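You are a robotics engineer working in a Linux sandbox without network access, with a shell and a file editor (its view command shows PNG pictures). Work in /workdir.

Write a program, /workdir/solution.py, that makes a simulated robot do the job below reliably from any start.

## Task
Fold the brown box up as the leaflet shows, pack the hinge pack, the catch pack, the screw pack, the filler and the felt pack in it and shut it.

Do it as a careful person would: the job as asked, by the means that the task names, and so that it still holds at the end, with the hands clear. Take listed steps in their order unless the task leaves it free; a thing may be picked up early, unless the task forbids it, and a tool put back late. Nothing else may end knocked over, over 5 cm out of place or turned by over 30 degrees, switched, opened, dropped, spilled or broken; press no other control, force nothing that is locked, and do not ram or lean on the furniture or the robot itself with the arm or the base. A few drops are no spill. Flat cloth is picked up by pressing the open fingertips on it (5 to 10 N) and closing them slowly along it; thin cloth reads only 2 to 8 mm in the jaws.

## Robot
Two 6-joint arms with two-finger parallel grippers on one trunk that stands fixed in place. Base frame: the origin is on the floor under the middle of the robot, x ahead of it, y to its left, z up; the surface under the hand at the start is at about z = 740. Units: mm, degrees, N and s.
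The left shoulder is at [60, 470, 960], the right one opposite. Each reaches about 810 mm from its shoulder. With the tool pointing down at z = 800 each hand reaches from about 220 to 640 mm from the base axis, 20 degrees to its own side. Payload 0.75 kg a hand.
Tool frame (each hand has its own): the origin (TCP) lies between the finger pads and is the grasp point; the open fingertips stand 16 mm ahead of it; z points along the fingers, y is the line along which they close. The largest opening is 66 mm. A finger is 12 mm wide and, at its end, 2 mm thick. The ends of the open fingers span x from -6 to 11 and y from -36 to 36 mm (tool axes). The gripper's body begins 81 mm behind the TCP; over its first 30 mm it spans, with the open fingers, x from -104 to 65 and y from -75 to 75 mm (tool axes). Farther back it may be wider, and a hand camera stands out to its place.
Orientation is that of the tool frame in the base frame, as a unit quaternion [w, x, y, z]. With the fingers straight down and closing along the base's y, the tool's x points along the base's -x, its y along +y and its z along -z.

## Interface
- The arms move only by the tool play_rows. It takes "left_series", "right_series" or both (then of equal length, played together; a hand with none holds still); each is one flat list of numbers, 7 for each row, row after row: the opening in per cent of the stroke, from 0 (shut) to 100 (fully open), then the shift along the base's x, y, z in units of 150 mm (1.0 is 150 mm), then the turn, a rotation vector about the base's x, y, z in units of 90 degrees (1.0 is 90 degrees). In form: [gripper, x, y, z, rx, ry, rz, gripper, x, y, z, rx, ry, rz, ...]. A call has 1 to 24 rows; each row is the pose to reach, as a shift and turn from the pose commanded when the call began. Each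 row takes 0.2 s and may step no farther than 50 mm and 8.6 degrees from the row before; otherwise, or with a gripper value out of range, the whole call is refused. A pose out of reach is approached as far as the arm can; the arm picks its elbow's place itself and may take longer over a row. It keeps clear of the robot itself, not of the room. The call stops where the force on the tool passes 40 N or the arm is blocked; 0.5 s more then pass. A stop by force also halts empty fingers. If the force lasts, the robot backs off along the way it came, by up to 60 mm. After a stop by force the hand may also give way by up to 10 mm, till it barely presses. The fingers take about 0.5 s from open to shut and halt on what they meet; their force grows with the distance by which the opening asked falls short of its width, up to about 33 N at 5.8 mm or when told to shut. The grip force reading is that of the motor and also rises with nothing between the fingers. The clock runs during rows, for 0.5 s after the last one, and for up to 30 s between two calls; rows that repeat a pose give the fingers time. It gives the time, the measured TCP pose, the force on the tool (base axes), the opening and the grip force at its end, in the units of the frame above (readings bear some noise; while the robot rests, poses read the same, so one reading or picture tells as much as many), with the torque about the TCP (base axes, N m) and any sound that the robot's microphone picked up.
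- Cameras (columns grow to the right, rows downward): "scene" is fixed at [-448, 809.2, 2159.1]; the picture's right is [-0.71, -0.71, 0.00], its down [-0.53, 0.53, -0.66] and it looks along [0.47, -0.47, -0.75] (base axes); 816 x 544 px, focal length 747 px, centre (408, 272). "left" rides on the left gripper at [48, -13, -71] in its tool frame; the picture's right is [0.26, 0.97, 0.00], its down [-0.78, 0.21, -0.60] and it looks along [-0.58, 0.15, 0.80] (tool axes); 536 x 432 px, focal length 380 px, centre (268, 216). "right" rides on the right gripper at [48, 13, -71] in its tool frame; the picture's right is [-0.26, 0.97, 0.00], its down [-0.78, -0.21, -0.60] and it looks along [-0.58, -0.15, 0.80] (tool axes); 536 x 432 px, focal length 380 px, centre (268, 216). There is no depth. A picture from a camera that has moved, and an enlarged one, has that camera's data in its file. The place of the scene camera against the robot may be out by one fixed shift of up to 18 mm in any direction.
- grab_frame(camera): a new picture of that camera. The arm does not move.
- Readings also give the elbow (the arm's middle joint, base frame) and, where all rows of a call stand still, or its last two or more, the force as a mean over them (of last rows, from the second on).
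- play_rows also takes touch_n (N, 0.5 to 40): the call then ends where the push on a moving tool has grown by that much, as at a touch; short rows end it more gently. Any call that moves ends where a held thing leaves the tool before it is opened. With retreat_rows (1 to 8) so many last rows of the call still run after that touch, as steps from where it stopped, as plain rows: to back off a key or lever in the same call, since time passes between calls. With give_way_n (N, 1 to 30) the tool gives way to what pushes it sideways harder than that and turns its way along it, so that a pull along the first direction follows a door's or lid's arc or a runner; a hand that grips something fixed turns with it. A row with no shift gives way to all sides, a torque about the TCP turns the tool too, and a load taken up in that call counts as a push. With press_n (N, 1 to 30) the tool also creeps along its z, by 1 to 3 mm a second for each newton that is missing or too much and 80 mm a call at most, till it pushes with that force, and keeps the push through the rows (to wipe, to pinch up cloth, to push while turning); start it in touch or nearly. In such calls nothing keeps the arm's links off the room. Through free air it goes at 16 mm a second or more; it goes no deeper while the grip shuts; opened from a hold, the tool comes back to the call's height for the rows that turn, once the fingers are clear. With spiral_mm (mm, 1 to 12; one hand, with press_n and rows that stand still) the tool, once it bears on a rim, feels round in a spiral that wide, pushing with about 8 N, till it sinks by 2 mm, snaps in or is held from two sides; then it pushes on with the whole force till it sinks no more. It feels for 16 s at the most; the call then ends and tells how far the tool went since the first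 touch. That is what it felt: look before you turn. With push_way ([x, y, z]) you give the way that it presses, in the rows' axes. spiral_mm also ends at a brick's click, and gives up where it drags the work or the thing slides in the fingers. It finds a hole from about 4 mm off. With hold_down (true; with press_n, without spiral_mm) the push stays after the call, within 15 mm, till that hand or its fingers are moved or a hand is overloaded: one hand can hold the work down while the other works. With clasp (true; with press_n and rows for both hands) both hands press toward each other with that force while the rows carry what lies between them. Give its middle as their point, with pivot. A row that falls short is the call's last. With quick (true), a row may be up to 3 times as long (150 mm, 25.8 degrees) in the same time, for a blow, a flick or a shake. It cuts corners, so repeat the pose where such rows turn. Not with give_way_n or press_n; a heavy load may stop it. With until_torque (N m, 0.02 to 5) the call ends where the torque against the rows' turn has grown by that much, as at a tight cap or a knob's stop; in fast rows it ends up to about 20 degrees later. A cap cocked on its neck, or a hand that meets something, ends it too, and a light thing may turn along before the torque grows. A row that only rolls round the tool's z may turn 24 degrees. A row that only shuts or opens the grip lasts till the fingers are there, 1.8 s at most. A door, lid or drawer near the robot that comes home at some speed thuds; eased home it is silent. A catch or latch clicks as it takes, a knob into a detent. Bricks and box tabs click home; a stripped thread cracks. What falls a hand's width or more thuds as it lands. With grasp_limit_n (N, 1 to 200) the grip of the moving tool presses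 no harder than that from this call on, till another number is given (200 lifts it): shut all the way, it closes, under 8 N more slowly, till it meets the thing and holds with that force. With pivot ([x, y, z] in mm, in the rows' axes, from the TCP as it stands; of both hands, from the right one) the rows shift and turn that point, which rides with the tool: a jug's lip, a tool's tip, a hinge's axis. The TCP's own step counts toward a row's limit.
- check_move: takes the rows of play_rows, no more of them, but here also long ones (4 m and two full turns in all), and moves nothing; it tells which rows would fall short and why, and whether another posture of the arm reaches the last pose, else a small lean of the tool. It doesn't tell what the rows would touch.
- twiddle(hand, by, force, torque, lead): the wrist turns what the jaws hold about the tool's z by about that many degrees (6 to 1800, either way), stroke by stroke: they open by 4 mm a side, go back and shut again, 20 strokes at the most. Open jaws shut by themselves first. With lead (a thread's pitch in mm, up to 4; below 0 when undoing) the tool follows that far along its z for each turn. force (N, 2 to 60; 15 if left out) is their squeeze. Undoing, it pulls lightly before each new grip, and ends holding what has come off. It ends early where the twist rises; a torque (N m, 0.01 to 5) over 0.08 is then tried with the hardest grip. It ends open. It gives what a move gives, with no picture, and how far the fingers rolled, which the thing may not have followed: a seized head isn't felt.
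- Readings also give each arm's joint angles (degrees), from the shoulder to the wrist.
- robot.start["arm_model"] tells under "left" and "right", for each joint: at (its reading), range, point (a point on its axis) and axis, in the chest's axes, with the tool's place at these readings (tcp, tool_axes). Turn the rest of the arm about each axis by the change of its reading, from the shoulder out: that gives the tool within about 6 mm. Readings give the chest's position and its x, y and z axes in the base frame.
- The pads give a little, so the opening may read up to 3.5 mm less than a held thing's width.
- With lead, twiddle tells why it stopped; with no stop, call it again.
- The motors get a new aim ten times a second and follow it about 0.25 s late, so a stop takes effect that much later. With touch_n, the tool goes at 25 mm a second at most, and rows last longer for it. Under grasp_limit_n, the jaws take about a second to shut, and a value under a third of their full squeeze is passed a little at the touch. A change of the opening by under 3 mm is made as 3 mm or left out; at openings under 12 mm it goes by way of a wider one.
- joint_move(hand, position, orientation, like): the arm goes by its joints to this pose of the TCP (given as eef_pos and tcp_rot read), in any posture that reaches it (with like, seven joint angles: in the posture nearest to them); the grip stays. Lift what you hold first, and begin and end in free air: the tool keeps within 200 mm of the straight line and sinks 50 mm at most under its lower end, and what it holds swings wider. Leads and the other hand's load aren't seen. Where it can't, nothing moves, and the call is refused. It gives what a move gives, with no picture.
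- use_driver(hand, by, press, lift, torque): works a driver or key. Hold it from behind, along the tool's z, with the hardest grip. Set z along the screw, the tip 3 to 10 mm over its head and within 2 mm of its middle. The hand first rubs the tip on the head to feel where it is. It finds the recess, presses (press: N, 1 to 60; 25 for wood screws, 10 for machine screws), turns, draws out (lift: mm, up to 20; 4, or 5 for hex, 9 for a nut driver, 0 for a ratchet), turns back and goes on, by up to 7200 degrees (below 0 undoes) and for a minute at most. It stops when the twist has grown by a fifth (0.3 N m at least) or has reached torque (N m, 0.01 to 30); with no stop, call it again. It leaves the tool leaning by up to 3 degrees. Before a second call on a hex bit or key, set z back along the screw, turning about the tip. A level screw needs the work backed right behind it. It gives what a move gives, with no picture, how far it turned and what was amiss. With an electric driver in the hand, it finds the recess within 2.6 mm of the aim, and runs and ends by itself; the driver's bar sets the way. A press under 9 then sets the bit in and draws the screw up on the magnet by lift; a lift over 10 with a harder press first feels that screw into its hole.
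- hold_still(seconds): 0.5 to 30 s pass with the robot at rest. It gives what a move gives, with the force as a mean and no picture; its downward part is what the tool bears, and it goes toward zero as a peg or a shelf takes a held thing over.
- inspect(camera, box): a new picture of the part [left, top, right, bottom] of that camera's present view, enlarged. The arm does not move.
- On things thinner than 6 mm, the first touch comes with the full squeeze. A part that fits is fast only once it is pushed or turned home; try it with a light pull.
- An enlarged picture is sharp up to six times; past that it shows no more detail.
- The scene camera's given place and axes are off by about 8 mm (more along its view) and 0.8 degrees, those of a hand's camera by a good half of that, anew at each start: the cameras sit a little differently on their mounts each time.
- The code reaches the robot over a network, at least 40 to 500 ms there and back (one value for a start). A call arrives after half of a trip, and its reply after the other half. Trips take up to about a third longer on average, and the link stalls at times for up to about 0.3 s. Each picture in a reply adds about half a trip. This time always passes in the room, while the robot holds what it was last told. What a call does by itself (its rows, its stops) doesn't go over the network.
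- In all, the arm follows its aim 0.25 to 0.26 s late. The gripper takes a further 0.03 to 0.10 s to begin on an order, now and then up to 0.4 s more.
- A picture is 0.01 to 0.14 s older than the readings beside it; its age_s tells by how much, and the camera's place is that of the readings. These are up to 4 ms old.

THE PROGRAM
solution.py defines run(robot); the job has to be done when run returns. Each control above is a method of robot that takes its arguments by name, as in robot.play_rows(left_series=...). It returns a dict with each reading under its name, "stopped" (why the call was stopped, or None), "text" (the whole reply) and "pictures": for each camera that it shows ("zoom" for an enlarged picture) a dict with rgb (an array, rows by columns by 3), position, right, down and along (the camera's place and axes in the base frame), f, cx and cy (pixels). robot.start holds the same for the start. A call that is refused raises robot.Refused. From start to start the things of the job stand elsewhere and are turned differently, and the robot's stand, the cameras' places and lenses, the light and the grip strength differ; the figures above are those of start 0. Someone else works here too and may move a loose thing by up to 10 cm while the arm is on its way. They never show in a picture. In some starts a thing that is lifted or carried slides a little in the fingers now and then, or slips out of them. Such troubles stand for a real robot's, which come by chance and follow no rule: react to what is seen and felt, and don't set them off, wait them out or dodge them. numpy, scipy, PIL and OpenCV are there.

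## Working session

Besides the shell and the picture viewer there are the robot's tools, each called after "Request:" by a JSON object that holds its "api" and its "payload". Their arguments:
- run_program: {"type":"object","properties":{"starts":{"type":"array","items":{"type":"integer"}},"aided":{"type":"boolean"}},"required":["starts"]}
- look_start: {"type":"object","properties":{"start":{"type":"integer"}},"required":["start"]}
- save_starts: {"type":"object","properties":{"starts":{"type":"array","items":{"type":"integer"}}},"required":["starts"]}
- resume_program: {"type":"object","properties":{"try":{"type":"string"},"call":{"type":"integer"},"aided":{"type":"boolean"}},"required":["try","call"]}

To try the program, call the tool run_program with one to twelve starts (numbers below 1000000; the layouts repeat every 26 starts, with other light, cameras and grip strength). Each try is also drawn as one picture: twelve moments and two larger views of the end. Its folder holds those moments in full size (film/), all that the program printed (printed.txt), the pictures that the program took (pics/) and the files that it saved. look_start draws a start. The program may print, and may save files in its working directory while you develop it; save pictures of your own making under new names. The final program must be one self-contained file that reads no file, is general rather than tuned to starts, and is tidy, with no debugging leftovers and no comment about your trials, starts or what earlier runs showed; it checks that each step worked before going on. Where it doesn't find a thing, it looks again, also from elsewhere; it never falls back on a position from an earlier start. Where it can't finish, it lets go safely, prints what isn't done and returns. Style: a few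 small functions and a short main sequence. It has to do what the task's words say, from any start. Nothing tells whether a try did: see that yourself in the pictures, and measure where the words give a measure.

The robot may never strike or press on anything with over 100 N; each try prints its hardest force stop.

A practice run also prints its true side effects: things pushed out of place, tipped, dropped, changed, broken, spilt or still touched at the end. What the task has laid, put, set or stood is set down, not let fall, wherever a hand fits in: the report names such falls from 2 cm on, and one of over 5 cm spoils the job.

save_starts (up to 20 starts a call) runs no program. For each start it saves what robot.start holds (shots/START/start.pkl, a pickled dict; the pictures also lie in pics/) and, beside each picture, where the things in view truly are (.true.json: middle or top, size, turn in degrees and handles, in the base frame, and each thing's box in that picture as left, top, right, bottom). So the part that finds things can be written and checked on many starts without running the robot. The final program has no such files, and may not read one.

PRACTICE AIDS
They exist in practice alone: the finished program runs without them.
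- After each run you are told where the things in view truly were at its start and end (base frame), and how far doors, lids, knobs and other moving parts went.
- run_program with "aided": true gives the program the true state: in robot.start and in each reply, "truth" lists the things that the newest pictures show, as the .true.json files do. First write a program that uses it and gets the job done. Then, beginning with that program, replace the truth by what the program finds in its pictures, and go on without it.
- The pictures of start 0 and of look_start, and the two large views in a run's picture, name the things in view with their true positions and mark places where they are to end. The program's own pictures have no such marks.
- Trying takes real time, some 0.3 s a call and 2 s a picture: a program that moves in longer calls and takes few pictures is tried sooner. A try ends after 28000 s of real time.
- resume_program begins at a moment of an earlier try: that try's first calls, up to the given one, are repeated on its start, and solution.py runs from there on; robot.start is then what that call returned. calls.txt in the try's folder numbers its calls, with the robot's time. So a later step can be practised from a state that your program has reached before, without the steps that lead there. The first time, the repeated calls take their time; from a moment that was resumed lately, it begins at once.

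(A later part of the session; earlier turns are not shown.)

View /workdir/runs/058_start28/film.png

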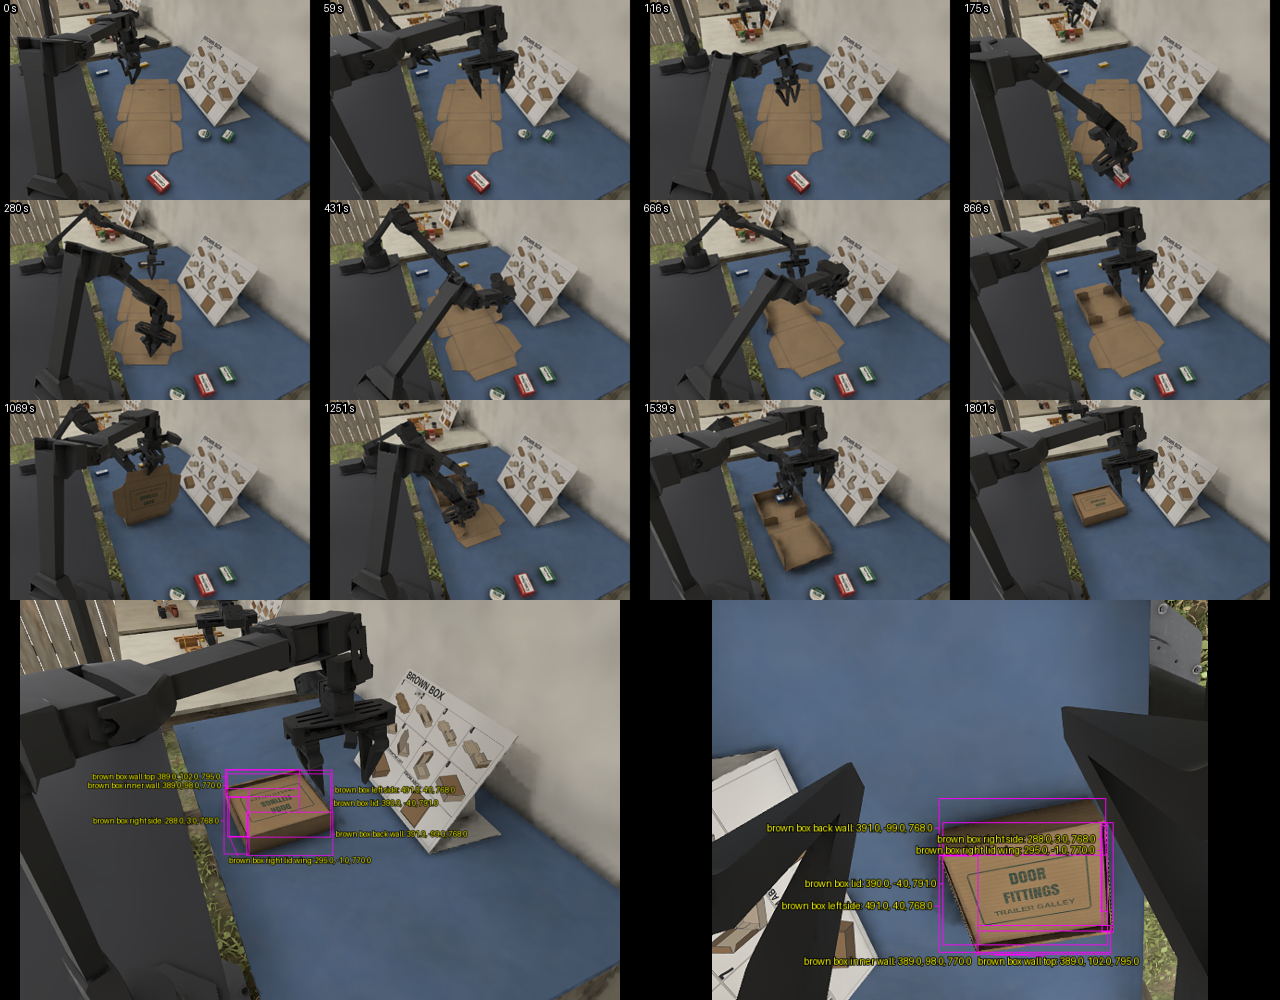

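```bash
cd /workdir/src; wc -l *.py; cat all.sh; cat a_geo.py b_box.py
```

```text
  142 a_geo.py
   79 b_box.py
  194 c_cell.py
  246 d_see.py
   49 dev.py
  135 e_moves.py
  178 f_tray.py
   63 fake.py
  125 g_lid.py
  137 h_packs.py
  112 i_main.py
   92 lib.py
   17 rd.py
   26 rp.py
   23 t1.py
   10 t2.py
   19 t3.py
   13 t4.py
   17 t5.py
   28 t6.py
    8 t7.py
    2 t8.py
    9 tr.py
 1724 total
#!/bin/bash
cd /workdir/src; ./mk.sh a_geo b_box dev c_cell d_see e_moves f_tray g_lid h_packs i_main "$@"
"""Fold the brown box as its leaflet shows, pack five things in it and shut it.

Lengths are in mm, angles in degrees, forces in N. The box's frame has its origin on the table under the
middle of the base, y toward the front wall and z up. The work is done with the lid to the robot's right;
where it lies to the left, the whole robot is driven through a mirror.
"""
from collections import namedtuple
from contextlib import suppress
from itertools import product

import cv2
import numpy as np
from scipy.ndimage import map_coordinates
from scipy.optimize import least_squares
from scipy.spatial.transform import Rotation

TABLE = 740.0
UP = np.array([0.0, 0.0, 1.0])
SIDE = {"left": -1, "right": 1}
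OTHER = {"left": "right", "right": "left"}


class Trouble(Exception):
    """A step could not be done."""


# ---------------------------------------------------------------- geometry

def unit(v):
    return np.asarray(v, float) / np.linalg.norm(v)


def cos_sin(angle):
    return np.cos(np.radians(angle)), np.sin(np.radians(angle))


def wrap(angle, period=360):
    return (angle + period / 2) % period - period / 2


def spin(rotvec):
    return Rotation.from_rotvec(rotvec, degrees=True).as_matrix()


def rotvec(R):
    return Rotation.from_matrix(R).as_rotvec(degrees=True)


def from_quat(q):
    return Rotation.from_quat(np.roll(q, -1)).as_matrix()


def ry(angle):
    c, s = cos_sin(angle)
    return np.array([[c, 0, s], [0, 1, 0], [-s, 0, c]])


def rz(angle):
    c, s = cos_sin(angle)
    return np.array([[c, -s, 0], [s, c, 0], [0, 0, 1]])


def tool(heading, lean, roll=0):
    """Fingers that lean from straight down toward a heading; at roll 0 the camera is underneath."""
    return rz(heading) @ ry(180 - lean) @ rz(roll)


def between(a, b, share):
    """The pose that lies this share of the way from pose a to pose b."""
    return a[0] + (b[0] - a[0]) * share, spin(rotvec(b[1] @ a[1].T) * share) @ a[1]


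def steps_between(a, b, length, angle):
    return max(np.linalg.norm(b[0] - a[0]) / length, np.linalg.norm(rotvec(b[1] @ a[1].T)) / angle, 1)


# ---------------------------------------------------------------- the arm's model

LIMITS = np.array([[-175, 175], [-104, 70], [25, 178], [-175, 175], [-105, 126], [-175, 175]], float)
STIFFNESS = np.array([300, 320, 420, 120, 120, 40.0])


def shoulder(hand):
    return np.array([60.0, -470.0 * SIDE[hand], 960.0])


def links(hand, q):
    """Orientation of the upper arm, the forearm, the wrist and the tool."""
    s = SIDE[hand]
    upper = rz(s * q[0]) @ ry(q[1])
    fore = upper @ ry(q[2])
    wrist = fore @ rz(s * q[3]) @ ry(q[4])
    return upper, fore, wrist, wrist @ rz(s * q[5])


def forward(hand, q):
    upper, fore, _, R = links(hand, q)
    return shoulder(hand) + upper @ [60, 0, 300] + 300 * fore[:, 2] + 200 * R[:, 2], R


def inverse(hand, p, R, like):
    """Joint angles for a pose, in the wrist posture nearest to like; None where it is out of reach."""
    s, w = SIDE[hand], p - 200 * R[:, 2] - shoulder(hand)
    d, upper = np.linalg.norm(w), np.hypot(60, 300)
    if d > upper + 299:
        return None
    heading = np.degrees(np.arctan2(w[1], w[0]))
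    lean = np.degrees(np.arccos(w[2] / d) - np.arccos((upper ** 2 + d ** 2 - 9e4) / (2 * upper * d)))
    bend = 180 - np.degrees(np.arccos((upper ** 2 + 9e4 - d ** 2) / (600 * upper)))
    M, options = (rz(heading) @ ry(lean + bend)).T @ R, []
    for k in (1, -1):
        wrist = np.degrees([s * np.arctan2(k * M[1, 2], k * M[0, 2]), k * np.arccos(np.clip(M[2, 2], -1, 1)),
                            s * np.arctan2(k * M[2, 1], -k * M[2, 0])])
        q = np.r_[s * heading, lean - 11.31, bend + 11.31, wrist]
        if (q >= LIMITS[:, 0]).all() and (q <= LIMITS[:, 1]).all():
            options.append(q)
    return min(options, key=lambda q: np.abs(q - like).sum(), default=None)


def joint_axes(hand, q):
    """Each joint's axis, and a point on it as seen from the shoulder."""
    s, (upper, fore, wrist, _) = SIDE[hand], links(hand, q)
    elbow = upper @ [60, 0, 300]
    axes = np.array([s * UP, upper[:, 1], upper[:, 1], s * fore[:, 2], wrist[:, 1], s * wrist[:, 2]])
    return axes, np.array([0 * elbow, 0 * elbow, elbow] + 3 * [elbow + 300 * fore[:, 2]])


def torques(hand, q, point, force):
    """Joint torques (N m) from a force at a point that is given from the shoulder."""
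    axes, origins = joint_axes(hand, q)
    return (np.cross(point - origins, force) * axes).sum(1) / 1000


def sag_and_play(hand, q):
    """How far each joint sinks under the arm's weight, and how far its friction holds it back."""
    origins = joint_axes(hand, q)[1]
    elbow, wrist = origins[2], origins[3]
    load = (torques(hand, q, 0.6 * elbow, -7.85 * UP) * [0, 1, 0, 0, 0, 0]
            + torques(hand, q, 0.4 * elbow + 0.6 * wrist, -8.83 * UP) * [0, 1, 1, 0, 0, 0]
            + torques(hand, q, wrist + links(hand, q)[3] @ [-8, 0, 75], -9.32 * UP))
    return (load * [0, 0.1875, 0.137, 0.48, 0.48, 0] - [0, 0.2, 0.1, 0, 0, 0],
            np.abs(load) * [0, 0.0725, 0.055, 0, 0, 0] + [0.2, 0.6, 0.3, 0.3, 0.28, 0.25])
# ---------------------------------------------------------------- the box's model

Panel = namedtuple("Panel", "parent crease outward outline")


def both_halves(half):
    return half + [(-x, y) for x, y in half[::-1]]


def make_panels():
    """The blank's panels, each with a point of its crease and its flat outline, counter-clockwise."""
    panels = {
        "base": Panel(None, None, None, both_halves([(101.5, -101.5), (101.5, 101.5)])),
        "front": Panel("base", (0, 101.5), (0, 1), both_halves([(103, 101.5), (103, 154.7)])),
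        "top": Panel("front", (0, 154.7), (0, 1), both_halves([(99.5, 154.7), (99.5, 161.2)])),
        "inner": Panel("top", (0, 161.2), (0, 1), both_halves([(99.5, 161.2), (96.5, 212.5)])),
        "back": Panel("base", (0, -101.5), (0, -1), both_halves([(101.5, -154.6), (101.5, -101.5)])),
        "lid": Panel("back", (0, -154.6), (0, -1), both_halves([(97.5, -347.8), (97.5, -154.6)])),
        "flap": Panel("lid", (0, -347.8), (0, -1), both_halves([(80, -393), (92, -347.8)])),
    }
    side = [(101.5, -100), (155, -100), (155, 100), (101.5, 100)]
    ear = [(104.5, 98.2), (153.3, 98.2), (153.3, 139), (143.5, 158.5), (104.5, 158.5)]
    wing = [(97, -342), (142, -324.5), (142, -211), (134, -194), (125, -180), (115, -169), (105, -163.5), (97, -162)]
    for s in (1, -1):
        flip = lambda outline, t=1: [(s * x, t * y) for x, y in outline][::s * t]
        panels["side", s] = Panel("base", (101.5 * s, 0), (s, 0), flip(side))
        panels["wing", s] = Panel("lid", (97 * s, -267), (s, 0), flip(wing))
        for t in (1, -1):
            panels["ear", s, t] = Panel(("side", s), (129 * s, 98.2 * t), (0, t), flip(ear, t))
    return panels


PANELS = make_panels()


def limb(name):
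    """The wall by which a panel hangs on the base."""
    return name if PANELS[name].parent in ("base", None) else limb(PANELS[name].parent)


def panel_frame(name, angles):
    """The turn and shift that take a panel from the flat blank's mid-plane to its place in the box's frame."""
    parent, crease, outward, _ = PANELS[name]
    if parent is None:
        return np.eye(3), 1.5 * UP
    R, shift = panel_frame(parent, angles)
    fold, point = spin(angles.get(name, 0) * np.cross([*outward, 0], UP)), np.array([*crease, 0])
    return R @ fold, shift + R @ (point - fold @ point)


def outside(name, x, y, angles, clear=0.0):
    """A point on a panel's outer face, or clear of it, and the direction that pushes that face in."""
    R, shift = panel_frame(name, angles)
    return R @ [x, y, -1.5 - clear] + shift, R[:, 2]


def box_solids(angles):
    """The corners of every panel."""
    for name, panel in PANELS.items():
        R, shift = panel_frame(name, angles)
        yield np.array([(x, y, z) for x, y in panel.outline for z in (-1.5, 1.5)]) @ R.T + shift


Pack = namedtuple("Pack", "size colour spot")
PACKS = {
    "hinge pack": Pack((78, 46, 20), (-0.46, 0.41, 0.14), (44, 41, 0)),
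    "catch pack": Pack((70, 44, 20), (0.9, -0.05, 0.5), (52, 38, 90)),
    "screw pack": Pack((60, 40, 20), (0.2, -1.1, 0.5), (-48, 45, 0)),
    "filler": Pack((50, 50, 20), (-0.33, -0.15, 0.16), (-4, 46, 0)),
    "felt pack": Pack((56, 36, 18), (-0.5, -0.25, 0.24), (-56, 12, 90)),
}


def pack_solid(name, x, y, yaw):
    """The corners of a pack on the table. Of the round filler, whose side mirrors the table, only the top counts."""
    corners = np.array(list(product((-0.5, 0.5), (-0.5, 0.5), (0, 1))))
    if name == "filler":
        corners = np.c_[np.transpose(cos_sin(np.arange(0, 360, 18))) / 2, np.ones(20)]
    return corners * PACKS[name].size @ rz(yaw).T + (x, y, TABLE)
```

```bash
cd /workdir/src; cat c_cell.py dev.py
```

```text
# ---------------------------------------------------------------- moving the arms

Way = namedtuple("Way", "p R gap force", defaults=(None, None, None, None))
TIP = (4, 0, 16)


class Arm:
    """One arm: its calibration, and the orders that bring its soft joints to a pose and make them push."""

    def __init__(self, hand, reading):
        self.hand, self.offset, self.shift, self.lens = hand, np.zeros(6), np.zeros(3), np.zeros(6)
        self.trim, self.drift = np.zeros((2, 6)), np.zeros(6)
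        self.take_over(reading)

    def take_over(self, reading):
        """Go on from where the arm is, as at the start or after a stop."""
        self.q, self.sent = self.joints(reading), self.read_pose(reading)
        gap = 0 if reading[self.hand + "_finger_force"] > 2 else min(reading[self.hand + "_opening"], 66)
        self.aim = Way(*self.pose(reading), gap, np.zeros(3))

    def read_pose(self, reading):
        return np.array(reading[self.hand + "_eef_pos"]), from_quat(reading[self.hand + "_tcp_rot"])

    def joints(self, reading):
        return np.delete(reading[self.hand + "_joint angles"], 2) + self.offset

    def pose(self, reading):
        q, (p, R) = self.joints(reading), self.read_pose(reading)
        (p0, R0), (p1, R1) = forward(self.hand, q - self.offset), forward(self.hand, q)
        return p + p1 - p0 + self.shift, R1 @ R0.T @ R

    def order(self, way):
        """The pose to command for a way-point, and its joint angles."""
        q = inverse(self.hand, way.p - self.shift, way.R, self.q)
        if q is None:
            raise Trouble(f"the {self.hand} hand cannot reach {way.p.round()}")
        self.drift, self.q, self.aim = np.clip(self.drift + (q - self.q) / 0.06, -1, 1), q, way
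        sag, play = sag_and_play(self.hand, q)
        push = np.degrees(torques(self.hand, q, way.p + way.R @ TIP - shoulder(self.hand), way.force) / STIFFNESS)
        trim = (self.trim[0] * (1 - self.drift) + self.trim[1] * (1 + self.drift)) / 2
        told = q - self.offset - sag + play * self.drift + push + trim
        p, R = forward(self.hand, told)
        return p + [-0.3, -0.3 * SIDE[self.hand], 0.5], R, told

    def learn(self, before, reading):
        """After a move through free air, trim each joint's order for the way that it went."""
        now = self.joints(reading)
        went, short = (now - before) * self.drift, (self.q - now) * self.drift
        for j in np.flatnonzero((np.abs(self.drift) == 1) & (went > -0.05) & ((went > 0.1) | (short > 0))):
            k = int(self.drift[j] > 0)
            self.trim[k, j] = np.clip(self.trim[k, j] + self.q[j] - now[j], -1, 1)

    def rows(self, ways, step):
        """Way-points in full, cut into short steps; what a way-point leaves out stays as it was."""
        rows = [self.aim]
        for way in ways:
            a = rows[-1]
            b = Way(*(old if new is None else np.asarray(new, float) for new, old in zip(way, a)))
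            n = int(np.ceil(max(steps_between(a, b, step, 5.5), np.linalg.norm(b.force - a.force) / 4)))
            rows += [Way(*between(a, b, i / n), b.gap, a.force + (b.force - a.force) * i / n) for i in range(1, n + 1)]
        return rows[1:]


class Mirror:
    """The robot as seen in a mirror that swaps left and right."""

    def __init__(self, robot, reading):
        self.robot, self.Refused, self.start = robot, robot.Refused, self.reflect(reading)

    def __getattr__(self, tool_name):
        return lambda **arguments: self.reflect(getattr(self.robot, tool_name)(**self.reflect(arguments)))

    def reflect(self, values):
        reflected = {}
        for key, value in values.items():
            if isinstance(value, dict):
                value = self.reflect(value)
            elif key in ("hand", "camera"):
                value = OTHER[value]
            elif key.endswith("series"):
                value = (np.reshape(value, (-1, 7)) * (1, 1, -1, 1, -1, 1, -1)).ravel().tolist()
            elif key.endswith(("tcp_rot", "orientation")):
                value = np.multiply(value, (1, -1, 1, -1)).tolist()
            elif key.endswith(("eef_pos", "ft_force", "position")) or "rgb" in values and key in ("right", "down", "along"):
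                value = np.multiply(value, (1, -1, 1)).tolist()
            hand, *rest = key.partition("_")
            reflected[key if "rgb" in values else "".join([OTHER.get(hand, hand), *rest])] = value
        return reflected


class Cell:
    """The robot's two arms, and the box and the packs as they were last seen."""

    def __init__(self, robot):
        self.robot, self.reading, self.clicked = robot, robot.start, False
        self.arms = {hand: Arm(hand, robot.start) for hand in SIDE}
        self.centre, self.yaw, self.angles = np.array([400, 0, TABLE]), 0.0, dict.fromkeys(PANELS, 0)
        self.packs, self.views = {}, []

    def place(self, point):
        return self.centre + point @ rz(self.yaw).T

    def at(self, point, R, tip=TIP, gap=None, force=None):
        """The way-point that puts a point of the tool at a point of the box's frame."""
        B = rz(self.yaw)
        return Way(self.place(point) - B @ R @ tip, B @ R, gap, None if force is None else B @ force)

    def where(self, hand, tip=TIP):
        p, R = self.arms[hand].pose(self.reading)
        return (p + R @ tip - self.centre) @ rz(self.yaw)

    def move(self, step=24, free=False, limit=None, **ways):
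        """Play way-points for one hand or both."""
        rows = {hand: self.arms[hand].rows(ways[hand], step) for hand in ways}
        count = max(map(len, rows.values()))
        if FAKE: FAKE.check(self, rows)  #dev
        before = {hand: arm.joints(self.reading) for hand, arm in self.arms.items()}
        series, last = [], {hand: arm.sent for hand, arm in self.arms.items()}
        for i in range(count):
            goal = {hand: arm.order(rows[hand][min(i, len(rows[hand]) - 1)])[:2] if hand in rows else arm.sent
                    for hand, arm in self.arms.items()}
            n = int(np.ceil(max(steps_between(last[hand], goal[hand], 49, 8.5) for hand in SIDE)))
            series += [{hand: (*between(last[hand], goal[hand], k / n), self.arms[hand].aim.gap) for hand in SIDE}
                       for k in range(1, n + 1)]
            last = goal
        for part in np.array_split(series, np.ceil(len(series) / 24)):
            self.play(part, {"grasp_limit_n": limit} if limit else {})
        for hand in ways if free else ():
            self.arms[hand].learn(before[hand], self.reading)

    def play(self, series, options):
        for hand, arm in self.arms.items():
            numbers = [(gap / 0.66, *(p - arm.sent[0]) / 150, *rotvec(R @ arm.sent[1].T) / 90)
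                       for p, R, gap in (row[hand] for row in series)]
            options = {**options, hand + "_series": np.ravel(numbers).tolist()}
            arm.sent = series[-1][hand][:2]
        self.note(self.robot.play_rows(**options))

    def note(self, reading):
        self.reading = reading
        self.clicked |= "heard: click" in reading["text"]
        odd(reading)  #dev
        if reading["stopped"]:
            raise Trouble(reading["stopped"])
        if "out of reach" in reading["text"]:
            raise Trouble("a hand could not get where it was sent")

    def jump(self, hand, way):
        """Go by the joints, which also makes the commanded pose known exactly."""
        arm = self.arms[hand]
        arm.q = np.r_[arm.q[:3], 0, 70, 0]
        p, R, told = arm.order(Way(way.p, way.R, arm.aim.gap, np.zeros(3)))
        arm.sent = p, R
        self.note(self.robot.joint_move(hand=hand, position=p.tolist(), like=np.insert(told, 2, 0).tolist(),
                                        orientation=np.roll(Rotation.from_matrix(R).as_quat(), 1).tolist()))

    def settle(self, *hands, within=0.8):
        """Nudge hands in free air until they are where they were sent."""
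        for _ in range(3):
            off = [self.arms[hand] for hand in hands]
            off = [arm for arm in off if np.linalg.norm(arm.aim.p - arm.pose(self.reading)[0]) > within]
            if not off:
                return
            for arm in off:
                error = arm.q - arm.joints(self.reading)
                arm.drift = np.sign(error) * (np.abs(error) > [0.04, 0.04, 0.06, 0.15, 0.1, 0.3])
            self.move(free=True, **{arm.hand: [Way()] for arm in off})

    def bear(self, force, *hands, urge=0.0, rounds=2):
        """Correct the push of hands on the table to this force, and urge them on where they are held back."""
        for _ in range(rounds):
            more = {hand: np.r_[urge * (self.arms[hand].aim.p - self.arms[hand].pose(self.reading)[0])[:2],
                                0.7 * (self.reading[hand + "_ft_force"][2] - force)] for hand in hands}
            if (np.abs([*more.values()]) < (1.1, 1.1, 2.2)).all():
                return
            self.move(**{hand: [Way(force=np.clip(self.arms[hand].aim.force + more[hand], (-12, -12, -36), (12, 12, 0)))] * 2
                         for hand in hands})
            for hand in hands: say(self, hand, 'bear')  #dev

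    def against(self, hand, ways, step=24):
        """Move one hand while the other, which holds the work down, pushes back."""
        rows, down = self.arms[hand].rows(ways, step), self.arms[OTHER[hand]].aim.force[2]
        self.move(45, **{hand: rows, OTHER[hand]: [Way(force=(*-0.55 * row.force[:2], down)) for row in rows]})

    def swing(self, hand, q):
        """Go to a posture in a straight line of the joints."""
        self.move(**{hand: [Way(*forward(hand, step)) for step in np.linspace(self.arms[hand].q, q, 9)[1:]]})

    def wait(self, seconds):
        self.note(self.robot.hold_still(seconds=seconds))

    def rise(self, height, *hands):
        """Stop pushing, then go straight up."""
        self.move(**{hand: [Way(force=(0, 0, 0)), Way(self.arms[hand].aim.p + height * UP)] for hand in hands})
import pickle  #dev
np.set_printoptions(suppress=True, precision=1, linewidth=200)  #dev
FAKE = None; RESUME = (); FITS = []  #dev
NAMES = {'front wall': 'front', 'wall top': 'top', 'inner wall': 'inner', 'back wall': 'back', 'lid': 'lid', 'lid flap': 'flap', **{f'{w} side': ('side', s) for w, s in (('left', 1), ('right', -1))}, **{f'{w} lid wing': ('wing', s) for w, s in (('left', 1), ('right', -1))}, **{f'{w} {e} ear': ('ear', s, t) for w, s in (('left', 1), ('right', -1)) for e, t in (('front', 1), ('back', -1))}}  #dev
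def log(*a):
    with open('log.txt', 'a') as f: print(*a, file=f)
def odd(r):
    o = [l for l in r['text'].split('\n') if not l.startswith(('stops so', 'clock', 'left_', 'right_', 'chest', 'left joints', 'right joints'))]
    if o or r['stopped']: log('ODD', r['clock'], o)
REC = None
def things(cell): return {t['name']: t for t in REC and REC.truth or []}
def short(k): return k if isinstance(k, str) else k[0] + ''.join('+-'[v < 0] for v in k[1:])
def state(cell):
    T = things(cell); b = T.get('brown box', {})
    return f"{b.get('centre', [0, 0])[:2]} {b.get('yaw')} t{b.get('tilt')} " + ' '.join(f"{short(NAMES[n[10:]])}={t['now']:.0f}" for n, t in T.items() if abs(t.get('now', 0)) > .5)
def say(cell, hand, tag='', tip=(4, 0, 16), truth=True):
    A = cell.arms[hand]; p, R = A.pose(cell.reading); B = rz(cell.yaw)
    log(REC.i, tag, hand[0], 'tip', cell.where(hand, tip), 'err', (p + R @ tip - A.aim.p - A.aim.R @ tip) @ B, 'F', (np.array(cell.reading[hand + '_ft_force']) @ B).round(), 'op', cell.reading[hand + '_opening'], cell.reading[hand + '_finger_force'], state(cell) if truth else '')
def seen(cell, u):
    log(REC.i, 'LOOK', round(cell.reading['clock']), round(u, 2), cell.centre[:2], round(cell.yaw, 1), ' '.join(f'{short(k)}={a:.0f}' for k, a in cell.angles.items() if abs(a) > 4), '| true', state(cell))
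def seen_pack(cell, name):
    t = things(cell).get(name, {}); log(REC.i, 'pack', name, cell.packs[name], t.get('centre'), t.get('yaw'), t.get('tilt'))
def zoom(cell, p, size=150):
    if FAKE or isinstance(cell.robot, Mirror): return
    c = cell.robot.grab_frame(camera='scene')['pictures']['scene'] if not hasattr(cell, 'sc') else cell.sc
    cell.sc = c; d = cell.place(p) - c['position']; z = d @ c['along']; x = c['cx'] + c['f'] * (d @ c['right']) / z; y = c['cy'] + c['f'] * (d @ c['down']) / z; w = size * c['f'] / z
    cell.robot.inspect(camera='scene', box=[int(v) for v in (max(0, x - 1.5 * w), max(0, y - w), min(816, x + 1.5 * w), min(544, y + w))])
class Rec:
    """Records every call; answers the first n calls from an earlier record when resuming."""
    def __init__(s, robot, old=None, n=0):
        global REC; REC = s
        s.robot = robot; s.Refused = robot.Refused; s.start = robot.start; s.old = []; s.i = 0; s.out = open('rec.pkl', 'wb')
        if old and not FAKE:
            with open(f'/workdir/runs/{old}/rec.pkl', 'rb') as f: s.start = pickle.load(f); s.old = [pickle.load(f) for _ in range(n)]
        s.truth = s.start.get('truth'); pickle.dump(s.start, s.out)
    def __getattr__(s, name):
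        def call(**kw):
            if s.i < len(s.old):
                n, k, r = s.old[s.i]
                if n != name or repr(k)[:2000] != repr(kw)[:2000]: log('REPLAY DIFFERS', s.i + 1, n, name)
                if s.i == len(s.old) - 1: log('RESUMED')
            else:
                try: r = getattr(s.robot, name)(**kw)
                except s.Refused as e: r = str(e)
            s.i += 1; pickle.dump((name, kw, r), s.out); s.out.flush()
            if isinstance(r, str): raise s.Refused(r)
            s.truth = r.get('truth') or s.truth
            return r
        return call
```

```bash
cd /workdir/src; cat d_see.py e_moves.py
```

```text
# ---------------------------------------------------------------- seeing

FINGER = np.array([(x, y, z) for xs, ys, z in (((-4, 12), (30, 38), 18), ((-29, 32), (33, 60), -45)) for x in xs for y in ys])


def grow(mask, pixels):
    return cv2.dilate(mask.astype(np.uint8), cv2.getStructuringElement(cv2.MORPH_ELLIPSE, (2 * pixels + 1,) * 2)) > 0


def shrink(mask, pixels):
    return ~grow(~mask, pixels)


class View:
    """A hand camera's picture, white-balanced on the blue table and sorted by colour."""

    def __init__(self, arm, reading, picture):
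        self.arm, self.q = arm, arm.joints(reading) - arm.offset
        self.f, self.middle = picture["f"], np.array([picture["cx"], picture["cy"]]) - 0.5
        self.shape = picture["rgb"].shape[:2]
        p, R = forward(arm.hand, self.q)
        self.mount = (picture["position"] - p) @ R, R.T @ np.transpose([picture[k] for k in ("right", "down", "along")])
        self.place()
        p, R = arm.pose(reading)
        free = self.cover([p + (FINGER * (1, s, 1)) @ R.T for s in (1, -1)]) == 0
        free[[0, -1]] = free[:, [0, -1]] = False
        rgb = cv2.GaussianBlur(picture["rgb"].astype(np.float32), (0, 0), 0.8) + 4
        red, blue, bright = np.log(rgb[..., 0] / rgb[..., 1]), np.log(rgb[..., 2] / rgb[..., 1]), rgb.max(2)
        table = free & (blue - red > 0.2) & (bright > 70)
        if table.sum() > 3000:
            red, blue = red - np.median(red[table]) - 0.21, blue - np.median(blue[table]) + 0.21
            bright = bright / np.median(bright[table]) * 140
        self.red, self.blue, self.bright, self.free = red, blue, bright, free
        self.table, self.card = self.like(-0.22, 0.22, 0.17, 50), shrink(self.like(0.2, -0.33, 0.2, 50), 1)
        if self.card.sum() > 10000:
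            self.card &= grow(shrink(self.like(np.median(red[self.card]), np.median(blue[self.card]), 0.07, 50), 1), 5)
        self.outline = grow(self.card, 1) & grow(self.table, 12)
        other = free & (bright > 35) & ~self.like(0.2, -0.33, 0.2, 0)
        self.evidence = cv2.GaussianBlur(np.float32(grow(self.card, 1)) - np.maximum(self.table, np.float32(0.6) * other), (0, 0), 1)

    def like(self, red, blue, within, bright):
        """Where the colour, as the logarithms of red and blue over green, is near this one."""
        return self.free & (np.hypot(self.red - red, self.blue - blue) < within) & (self.bright > bright)

    def place(self):
        """Work out from the arm's calibration where the camera truly was."""
        arm = self.arm
        p, R = forward(arm.hand, self.q + arm.offset)
        self.eye, self.axes = p + arm.shift + R @ (self.mount[0] + arm.lens[:3]), R @ spin(arm.lens[3:]) @ self.mount[1]

    def on_plane(self, pixels, height):
        rays = np.c_[(pixels - self.middle) / self.f, np.ones(len(pixels))] @ self.axes.T
        return self.eye + rays * (TABLE + height - self.eye[2]) / np.minimum(rays[:, 2:], -0.01)

    def hull(self, corners):
        """The outline of a convex solid, in sixteenths of a pixel."""
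        seen = (corners - self.eye) @ self.axes
        return cv2.convexHull(np.int32(16 * (self.middle + self.f * seen[:, :2] / np.maximum(seen[:, 2:], 10))))

    def cover(self, solids):
        """The pixels that some convex solids, given by their corners, would hide."""
        mask = np.zeros(self.shape, np.uint8)
        for corners in solids:
            cv2.fillConvexPoly(mask, self.hull(corners), 1, shift=4)
        return mask

    def borders(self):
        """Points, finer than pixels, where card meets table."""
        near, level, points = grow(self.card, 4) & grow(shrink(self.table, 1), 4), self.red - self.blue - BORDER, []
        for step in ((0, 1), (1, 0)):
            after = np.roll(level, np.negative(step), (0, 1))
            found = np.nonzero((near & (level * after < 0))[:-1, :-1])
            points += [(np.transpose(found) + np.outer(level[found] / (level - after)[found], step))[:, ::-1]]
        return np.vstack(points)


BORDER = 0.12


def picture(cell, hand):
    cell.wait(0.5)
    return View(cell.arms[hand], cell.reading, cell.robot.grab_frame(camera=hand)["pictures"][hand])


def lookout(hand, x=400, y=330, height=310, heading=90, lean=-5):
    """An open hand high over its own side of the table."""
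    return Way(np.array([x, -SIDE[hand] * y, TABLE + height]), tool(SIDE[hand] * heading, lean), 66, np.zeros(3))


def blank_distance():
    """A function that tells how far points of the box's frame lie outside the flat blank."""
    inside = np.zeros((4000, 2400), np.uint8)
    for panel in PANELS.values():
        cv2.fillConvexPoly(inside, np.int32(np.add(panel.outline, (300, 600)) * 64), 1, shift=4)
    inside = shrink(grow(inside, 8), 8).astype(np.uint8)
    field = (cv2.distanceTransform(1 - inside, cv2.DIST_L2, 5) - cv2.distanceTransform(inside, cv2.DIST_L2, 5)) / 4
    field = cv2.GaussianBlur(field, (0, 0), 1.5).astype(float) + 0.12
    return lambda points: map_coordinates(field, (4 * (points[:, 1::-1] + (600, 300))).T, order=1, mode="nearest")


def fit_arms(cell, views):
    """Fit the joints' offsets and the cameras' places so that all views agree on the flat blank; tell if they do."""
    distance, borders = blank_distance(), [view.borders()[::6] for view in views]
    spread = np.array(2 * [1.5, 1, 1, 3, 2, 3, 6, 6, 4, 3, 3, 5, 0.5, 0.5, 0.5] + [200, 200, 200])

    def seen(x, height):
        x = x * spread
        for arm, part in zip(cell.arms.values(), (x[:15], x[15:30])):
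            arm.offset, arm.shift, arm.lens = part[:6], part[6:9], part[9:]
        cell.centre, cell.yaw = np.array([400 + x[30], x[31], TABLE]), x[32]
        for view in views:
            view.place()
        return (np.vstack([v.on_plane(pixels, height) for v, pixels in zip(views, borders)]) - cell.centre) @ rz(cell.yaw)

    def refine(x):
        for scale in np.geomspace(30, 0.8, 20):
            low, high = seen(x, 0), seen(x, 3)
            misfit = np.minimum(distance(low), distance(high))
            points = np.where((misfit < distance(low))[:, None], high, low)
            slope = np.transpose([distance(points + step) - distance(points - step) for step in 0.5 * np.eye(3)])
            J = np.array([((seen(x + 1e-4 * step, 3) - high) * slope).sum(1) for step in np.eye(33)]) / 1e-4
            weighted = J * 0.1 / (1 + (misfit / scale) ** 2) ** 2 / max(scale / 2, 1) ** 2
            x = x - np.linalg.solve(weighted @ J.T + np.eye(33), weighted @ misfit + x)
        return np.mean(np.abs(np.minimum(distance(seen(x, 0)), distance(seen(x, 3)))) < 1.5)

    rough = seen(np.zeros(33), 3)[::8]
    guesses = [min((np.abs(distance((rough - (x, y, 0)) @ rz(yaw))).clip(0, 30).sum(), x, y, yaw)
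                   for x, y in product(range(-100, 201, 20), range(-260, 261, 20))) for yaw in range(-180, 180, 10)]
    return any(refine(np.r_[np.zeros(30), guess[1:]] / spread) > 0.6 for guess in sorted(guesses)[:8])


TOUR = [(44, 25, 73, 10, 53, -20), (44, 31, 84, 13, 37, 21), (12, 7, 147, 103, 33, -8), (8, -1, 117, 51, 45, 142),
        (12, 5, 113, 34, 60, 40), (51, 44, 60, -19, 100, 97), (66, 43, 58, -37, 106, -11), (56, 2, 137, -74, 37, -18),
        (51, 39, 76, -42, 86, -103), (43, 44, 66, -32, 102, -45)]


def survey(cell):
    """Look at the flat blank from many postures of each arm, to find it and to calibrate the arms on it."""
    for hand in SIDE:
        cell.jump(hand, lookout(hand))
    for turn in (0, 6, -6):
        views = []
        for hand in SIDE:
            for q in TOUR:
                cell.swing(hand, np.add(q, (turn, 0, 0, 0, 0, 0)))
                views.append(picture(cell, hand))
            cell.move(**{hand: [lookout(hand)]})
        if fit_arms(cell, views):
            for arm in cell.arms.values(): log('cal', arm.offset, arm.shift, arm.lens)  #dev
            return
    raise Trouble("the flat blank is not to be seen")


def climb(score, x, steps):
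    """Improve x by steps along each axis, which grow finer; give the best score and x."""
    best, steps = (score(x), tuple(x)), np.diag(np.array(steps, float))
    while steps[0, 0] > 0.2:
        better = max((score(best[1] + step), tuple(best[1] + step)) for step in [*steps, *-steps])
        best, steps = (better, steps) if better[0] > best[0] else (best, steps / 2)
    return best


def fit_box(cell, views, creases):
    """Fit the box's place and these creases' angles to the views; give the share of its outline that is left unexplained."""
    def covers(solids, pose):
        solids = [corners @ rz(pose[2]).T + (*pose[:2], TABLE) for corners in solids]
        return [(view, view.cover(solids)) for view in views]

    def score(solids, pose):
        return sum(cv2.mean(view.evidence * cover)[0] * cover.size for view, cover in covers(solids, pose))

    def fit(first_step):
        pose, angles = (*cell.centre[:2], cell.yaw), dict(cell.angles)
        for step, span in ((first_step, 190), (4, 8), (1, 0)):
            solids = list(box_solids(angles))
            best, pose = climb(lambda pose: score(solids, pose), pose, (step, step, step / 4))
            for name in creases:
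                options = np.unique(np.clip(angles[name] + np.arange(-span, span + 1, 10 if span > 8 else 2), -50 * ("ear" in name), 104))
                angles[name] = max(options, key=lambda a: score(box_solids({**angles, name: a}), pose)
                                   - 60 * np.tanh(abs(a - cell.angles[name]) / 15))
        return best, pose, angles

    _, pose, cell.angles = max(fit(0), fit(32), key=lambda result: result[0])
    cell.centre, cell.yaw = np.array([*pose[:2], TABLE]), pose[2]
    wrong = sum(np.where(cover, view.table, view.outline).sum() for view, cover in covers(box_solids(cell.angles), pose))
    return wrong / sum(view.outline.sum() for view in views)


def in_shade(cell, ear):
    """An ear that is folded in has no outline of its own, but shows as a dark patch on the base."""
    solids = dict(zip(PANELS, box_solids({**cell.angles, ear: 88})))
    patch, base = (np.concatenate([view.bright[shrink(view.cover([cell.place(solids[name])]) > 0, 2) & view.free]
                                   for view in cell.views]) for name in (ear, "base"))
    return min(patch.size, base.size) > 50 and np.median(patch) < 0.74 * np.median(base)


def withdraw(cell, **where):
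    """Both hands go up and back to their lookouts."""
    raised = {hand: Way(np.r_[arm.aim.p[:2], max(arm.aim.p[2], TABLE + 130)]) for hand, arm in cell.arms.items()}
    cell.move(45, **{hand: [raised[hand], lookout(hand, **where)] for hand in SIDE})


def look(cell, expected):
    """See where the box is and how the limbs that were worked on stand; what is hidden is taken to be as expected."""
    centre, yaw, angles = cell.centre, cell.yaw, {**cell.angles, **expected}
    creases = [name for name in PANELS if limb(name) in map(limb, expected)]
    for where in ({}, {"y": 260, "lean": -15}, {"x": 330, "y": 300, "heading": 60, "lean": -10}):
        withdraw(cell, **where)
        cell.centre, cell.yaw, cell.angles = centre, yaw, dict(angles)
        cell.views = [picture(cell, hand) for hand in SIDE]
        unexplained = fit_box(cell, cell.views, creases)
        cell.angles.update({name: 88 for name in expected if "ear" in name and in_shade(cell, name)})
        seen(cell, unexplained)  #dev
        if unexplained < 0.3:
            return
    raise Trouble("the box is not to be made out")


def fit_pack(view, name):
    """How well a pack's shape and colours fit into a view at best, from 0 to 1, and its x, y and yaw there."""
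    own, white = view.like(*PACKS[name].colour, 35), view.like(0, -0.05, 0.17, 60)
    body = shrink(grow(own | white, 4), 4)
    ground = (view.table | grow(view.card, 1)) & ~body
    evidence = cv2.GaussianBlur(np.float32(body) - ground, (0, 0), 1)
    score = lambda pose: (evidence * view.cover([pack_solid(name, *pose)])).sum()
    labels = grow(shrink(white & (view.bright > 120), 2), 10)
    _, _, stats, middles = cv2.connectedComponentsWithStats(np.uint8(grow(own & labels, 2)))
    best = 0, (0, 0, 0)
    for k in np.argsort(-stats[1:, cv2.CC_STAT_AREA])[:6] + 1:
        seed = view.on_plane(middles[[k]], 18)[0]
        if np.linalg.norm(seed - view.eye) < 650:
            pose = max(climb(score, (*seed[:2], yaw), (8, 8, 20)) for yaw in (0, 60, 120))[1]
            solid = pack_solid(name, *pose)
            inside, area = view.free & (view.cover([solid]) > 0), cv2.contourArea(view.hull(solid)) / 256
            around = grow(inside, int(np.sqrt(area) / 8) + 1) & view.free & ~inside
            if own[inside].sum() > 0.03 * area and white[inside].sum() > 0.15 * area:
                fit = (inside & ~ground).sum() / (max(area, inside.sum()) + (around & ~ground).sum())
                best = max(best, (fit, pose))
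    return best


def spot_packs(view):
    """The packs that a view shows; where two fit in one place, the better counts."""
    fits = {name: fit_pack(view, name) for name in PACKS}
    return {name: np.array(pose) for name, (fit, pose) in fits.items() if fit > 0.81 and not any(
        rival > fit and np.hypot(*np.subtract(pose, place)[:2]) < 25 for rival, place in fits.values())}
# ---------------------------------------------------------------- ways of handling card

def lowest(R, y=0):
    """The corner of a fingertip that meets the table first."""
    return (10 if R[2, 0] < -0.08 else -2 if R[2, 0] > 0.08 else 4, y, 16)


def hold(cell, hand, x, y, R, force, over=110):
    """Press the card on the table with shut fingers."""
    at = lambda z, **more: cell.at((x, y, z), R, lowest(R), **more)
    cell.move(free=True, **{hand: [at(over, gap=0), at(14)]})
    cell.settle(hand, within=2)
    cell.move(8, **{hand: [at(3), at(3, force=-1.15 * force * UP)]})
    cell.bear(force, hand)
    say(cell, hand, 'hold', lowest(R))  #dev


class Edge:
    """A crease, the free edge beyond it, and an open hand whose outer finger works on that edge."""

    def __init__(self, cell, hand, name, spot, reach, R):
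        self.cell, self.hand, self.name, self.reach, self.R = cell, hand, name, reach, R
        self.outward = np.array([*PANELS[name].outward, 0.0])
        self.crease = np.array([*np.where(self.outward[:2], PANELS[name].crease, spot), 1.5])
        self.outer, self.gap = np.sign(R[:, 1] @ self.outward), 66

    def tip(self):
        return lowest(self.R, self.outer * self.gap / 2)

    def at(self, angle, scoop=6, radius=0, drop=0, push=0, lift=0):
        """The outer fingertip at the edge, pushing along the card and lifting across it."""
        c, s = cos_sin(angle)
        along, across = c * self.outward + s * UP, c * UP - s * self.outward
        point = self.crease + (self.reach + radius) * along - 1.2 * across - drop * UP
        R = spin(scoop * np.cross(UP, self.outward)) @ self.R
        return self.cell.at(point, R, self.tip(), self.gap, lift * across - push * along)

    def found(self):
        """The fingertip's angle and distance from the crease."""
        tip = self.cell.where(self.hand, self.tip()) - self.crease
        return np.degrees(np.arctan2(tip[2], tip @ self.outward)), np.hypot(tip[2], tip @ self.outward)

    def move(self, ways, step=24):
        self.cell.against(self.hand, ways, step)
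        say(self.cell, self.hand, str(self.name), self.tip())  #dev

    def come_down(self, scoop, height):
        self.cell.move(free=True, **{self.hand: [self.at(0, scoop, 8, -height), self.at(0, scoop, 8, -10)]})
        self.cell.settle(self.hand)

    def pry(self, lift, path):
        """Raise the edge off the table by the pad's friction, along a path of (angle, scoop, radius, push)."""
        _, scoop, _, push = path[0]
        self.move([self.at(0, scoop, 6, -2), self.at(0, scoop, 6, 2, lift=-1), self.at(0, scoop, 0, 2, 2, -1),
                   self.at(0, scoop, 0, 2, push, -1), self.at(0, scoop, 0, 1, push)], 4)
        self.follow(lift, path)

    def follow(self, lift, path):
        self.move([self.at(a, k, radius, push=push, lift=lift * min(1, a / 10)) for a, k, radius, push in path], 4)

    def drop(self, angle, scoop):
        """Let a raised edge spring back, and draw the finger away from it."""
        self.move([self.at(0.7 * angle, scoop, push=3, lift=1), self.at(0.5 * angle, scoop, 11)], 6)

    def bend_over(self, top, force, seconds):
        """From under the raised edge push the panel over to top, let its crease set there, and ease it back."""
        self.move([self.at(0, 6, 10, -25), self.at(0, 6, 8, -6)], 12)
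        self.move([self.at(a, drop=drop, push=push, lift=lift) for a, drop, push, lift in
                   ((22, 13, 0, 0), (24, 13, 4, 2), (32, 11, 4, 4), (45, 8, 3, 4), (60, 8, 1, 4))], 6)
        ways = []
        for a in np.arange(64, top + 2, 4):
            self.gap = np.interp(a, (60, 84), (66, 30))
            ways.append(self.at(a, radius=-8, lift=np.interp(a, (top - 25, top), (4, force))))
        self.move(ways, 8)
        for _ in range(seconds // 2):
            force = np.clip(force + 0.7 * (top - self.found()[0]), 3, 18)
            self.move([self.at(top, radius=-8, lift=force)] * 6)
        self.move([self.at(a - 4, radius=-6) for a in np.linspace(top - 6, 0.45 * top, 6)], 10)
        self.cell.rise(55, self.hand)


def crease_up(edge):
    """Pry a short panel up, so that it stays clear of the table. A small first lift lets the pad bite deeper."""
    path = [(a, 6, 0, np.interp(a, (20, 27, 50), (22, 20, 8))) for a in (5, 10, 15, 20, 27, 35, 43, 50)]
    edge.come_down(6, 90)
    for count in (2, 5, 5, 5):
        edge.pry(5, path[:count])
        if count > 2 and edge.found()[1] > edge.reach - 8:
            edge.follow(5, path[count:])
            return edge.drop(50, 6)
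        edge.drop(path[count - 1][0], 6)


def check_grip(cell, hand, low, high, what):
    if FAKE: return  #dev
    if not low < cell.reading[hand + "_opening"] < high:
        raise Trouble(f"{what} is not between the fingers")


def on_front(cell, z=25, tilt=0, **more):
    """The left hand astride the rolled front wall, with the tray tilted forward about that wall's foot."""
    T, foot = spin([-tilt, 0, 0]), np.array([0, 103, 0])
    return cell.at(foot + T @ (0, -5, z), T @ tool(0, 0), **more)


def pinch_front(cell):
    cell.move(free=True, left=[on_front(cell, 110, gap=40), on_front(cell, 65)])
    cell.settle("left", within=1.5)
    cell.move(12, free=True, left=[on_front(cell)])
    cell.move(left=[Way(gap=0)] * 3)
    say(cell, 'left', 'pinched')  #dev
    check_grip(cell, "left", 5, 13, "the front wall")


def shifting(cell, x, y):
    """Move the box's frame, step by step, until it stands square at this place."""
    start, goal = (cell.centre, rz(cell.yaw)), (np.array([x, y, TABLE]), np.eye(3))
    for share in (0.1, 0.3, 0.55, 0.8, 1):
        cell.centre, B = between(start, goal, share)
        cell.yaw = rotvec(B)[2]
        yield


def drag(cell, x, y):
    """Pull the formed tray by its front wall until it stands square at this place."""
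    pinch_front(cell)
    cell.move(10, left=[on_front(cell) for _ in shifting(cell, x, y)])
    say(cell, 'left', 'dragged')  #dev
    release(cell, "left")


def release(cell, hand, gap=40, height=85):
    cell.move(**{hand: [Way(force=(0, 0, 0))]})
    cell.move(**{hand: [Way(gap=gap)] * 3})
    cell.rise(height, hand)
```

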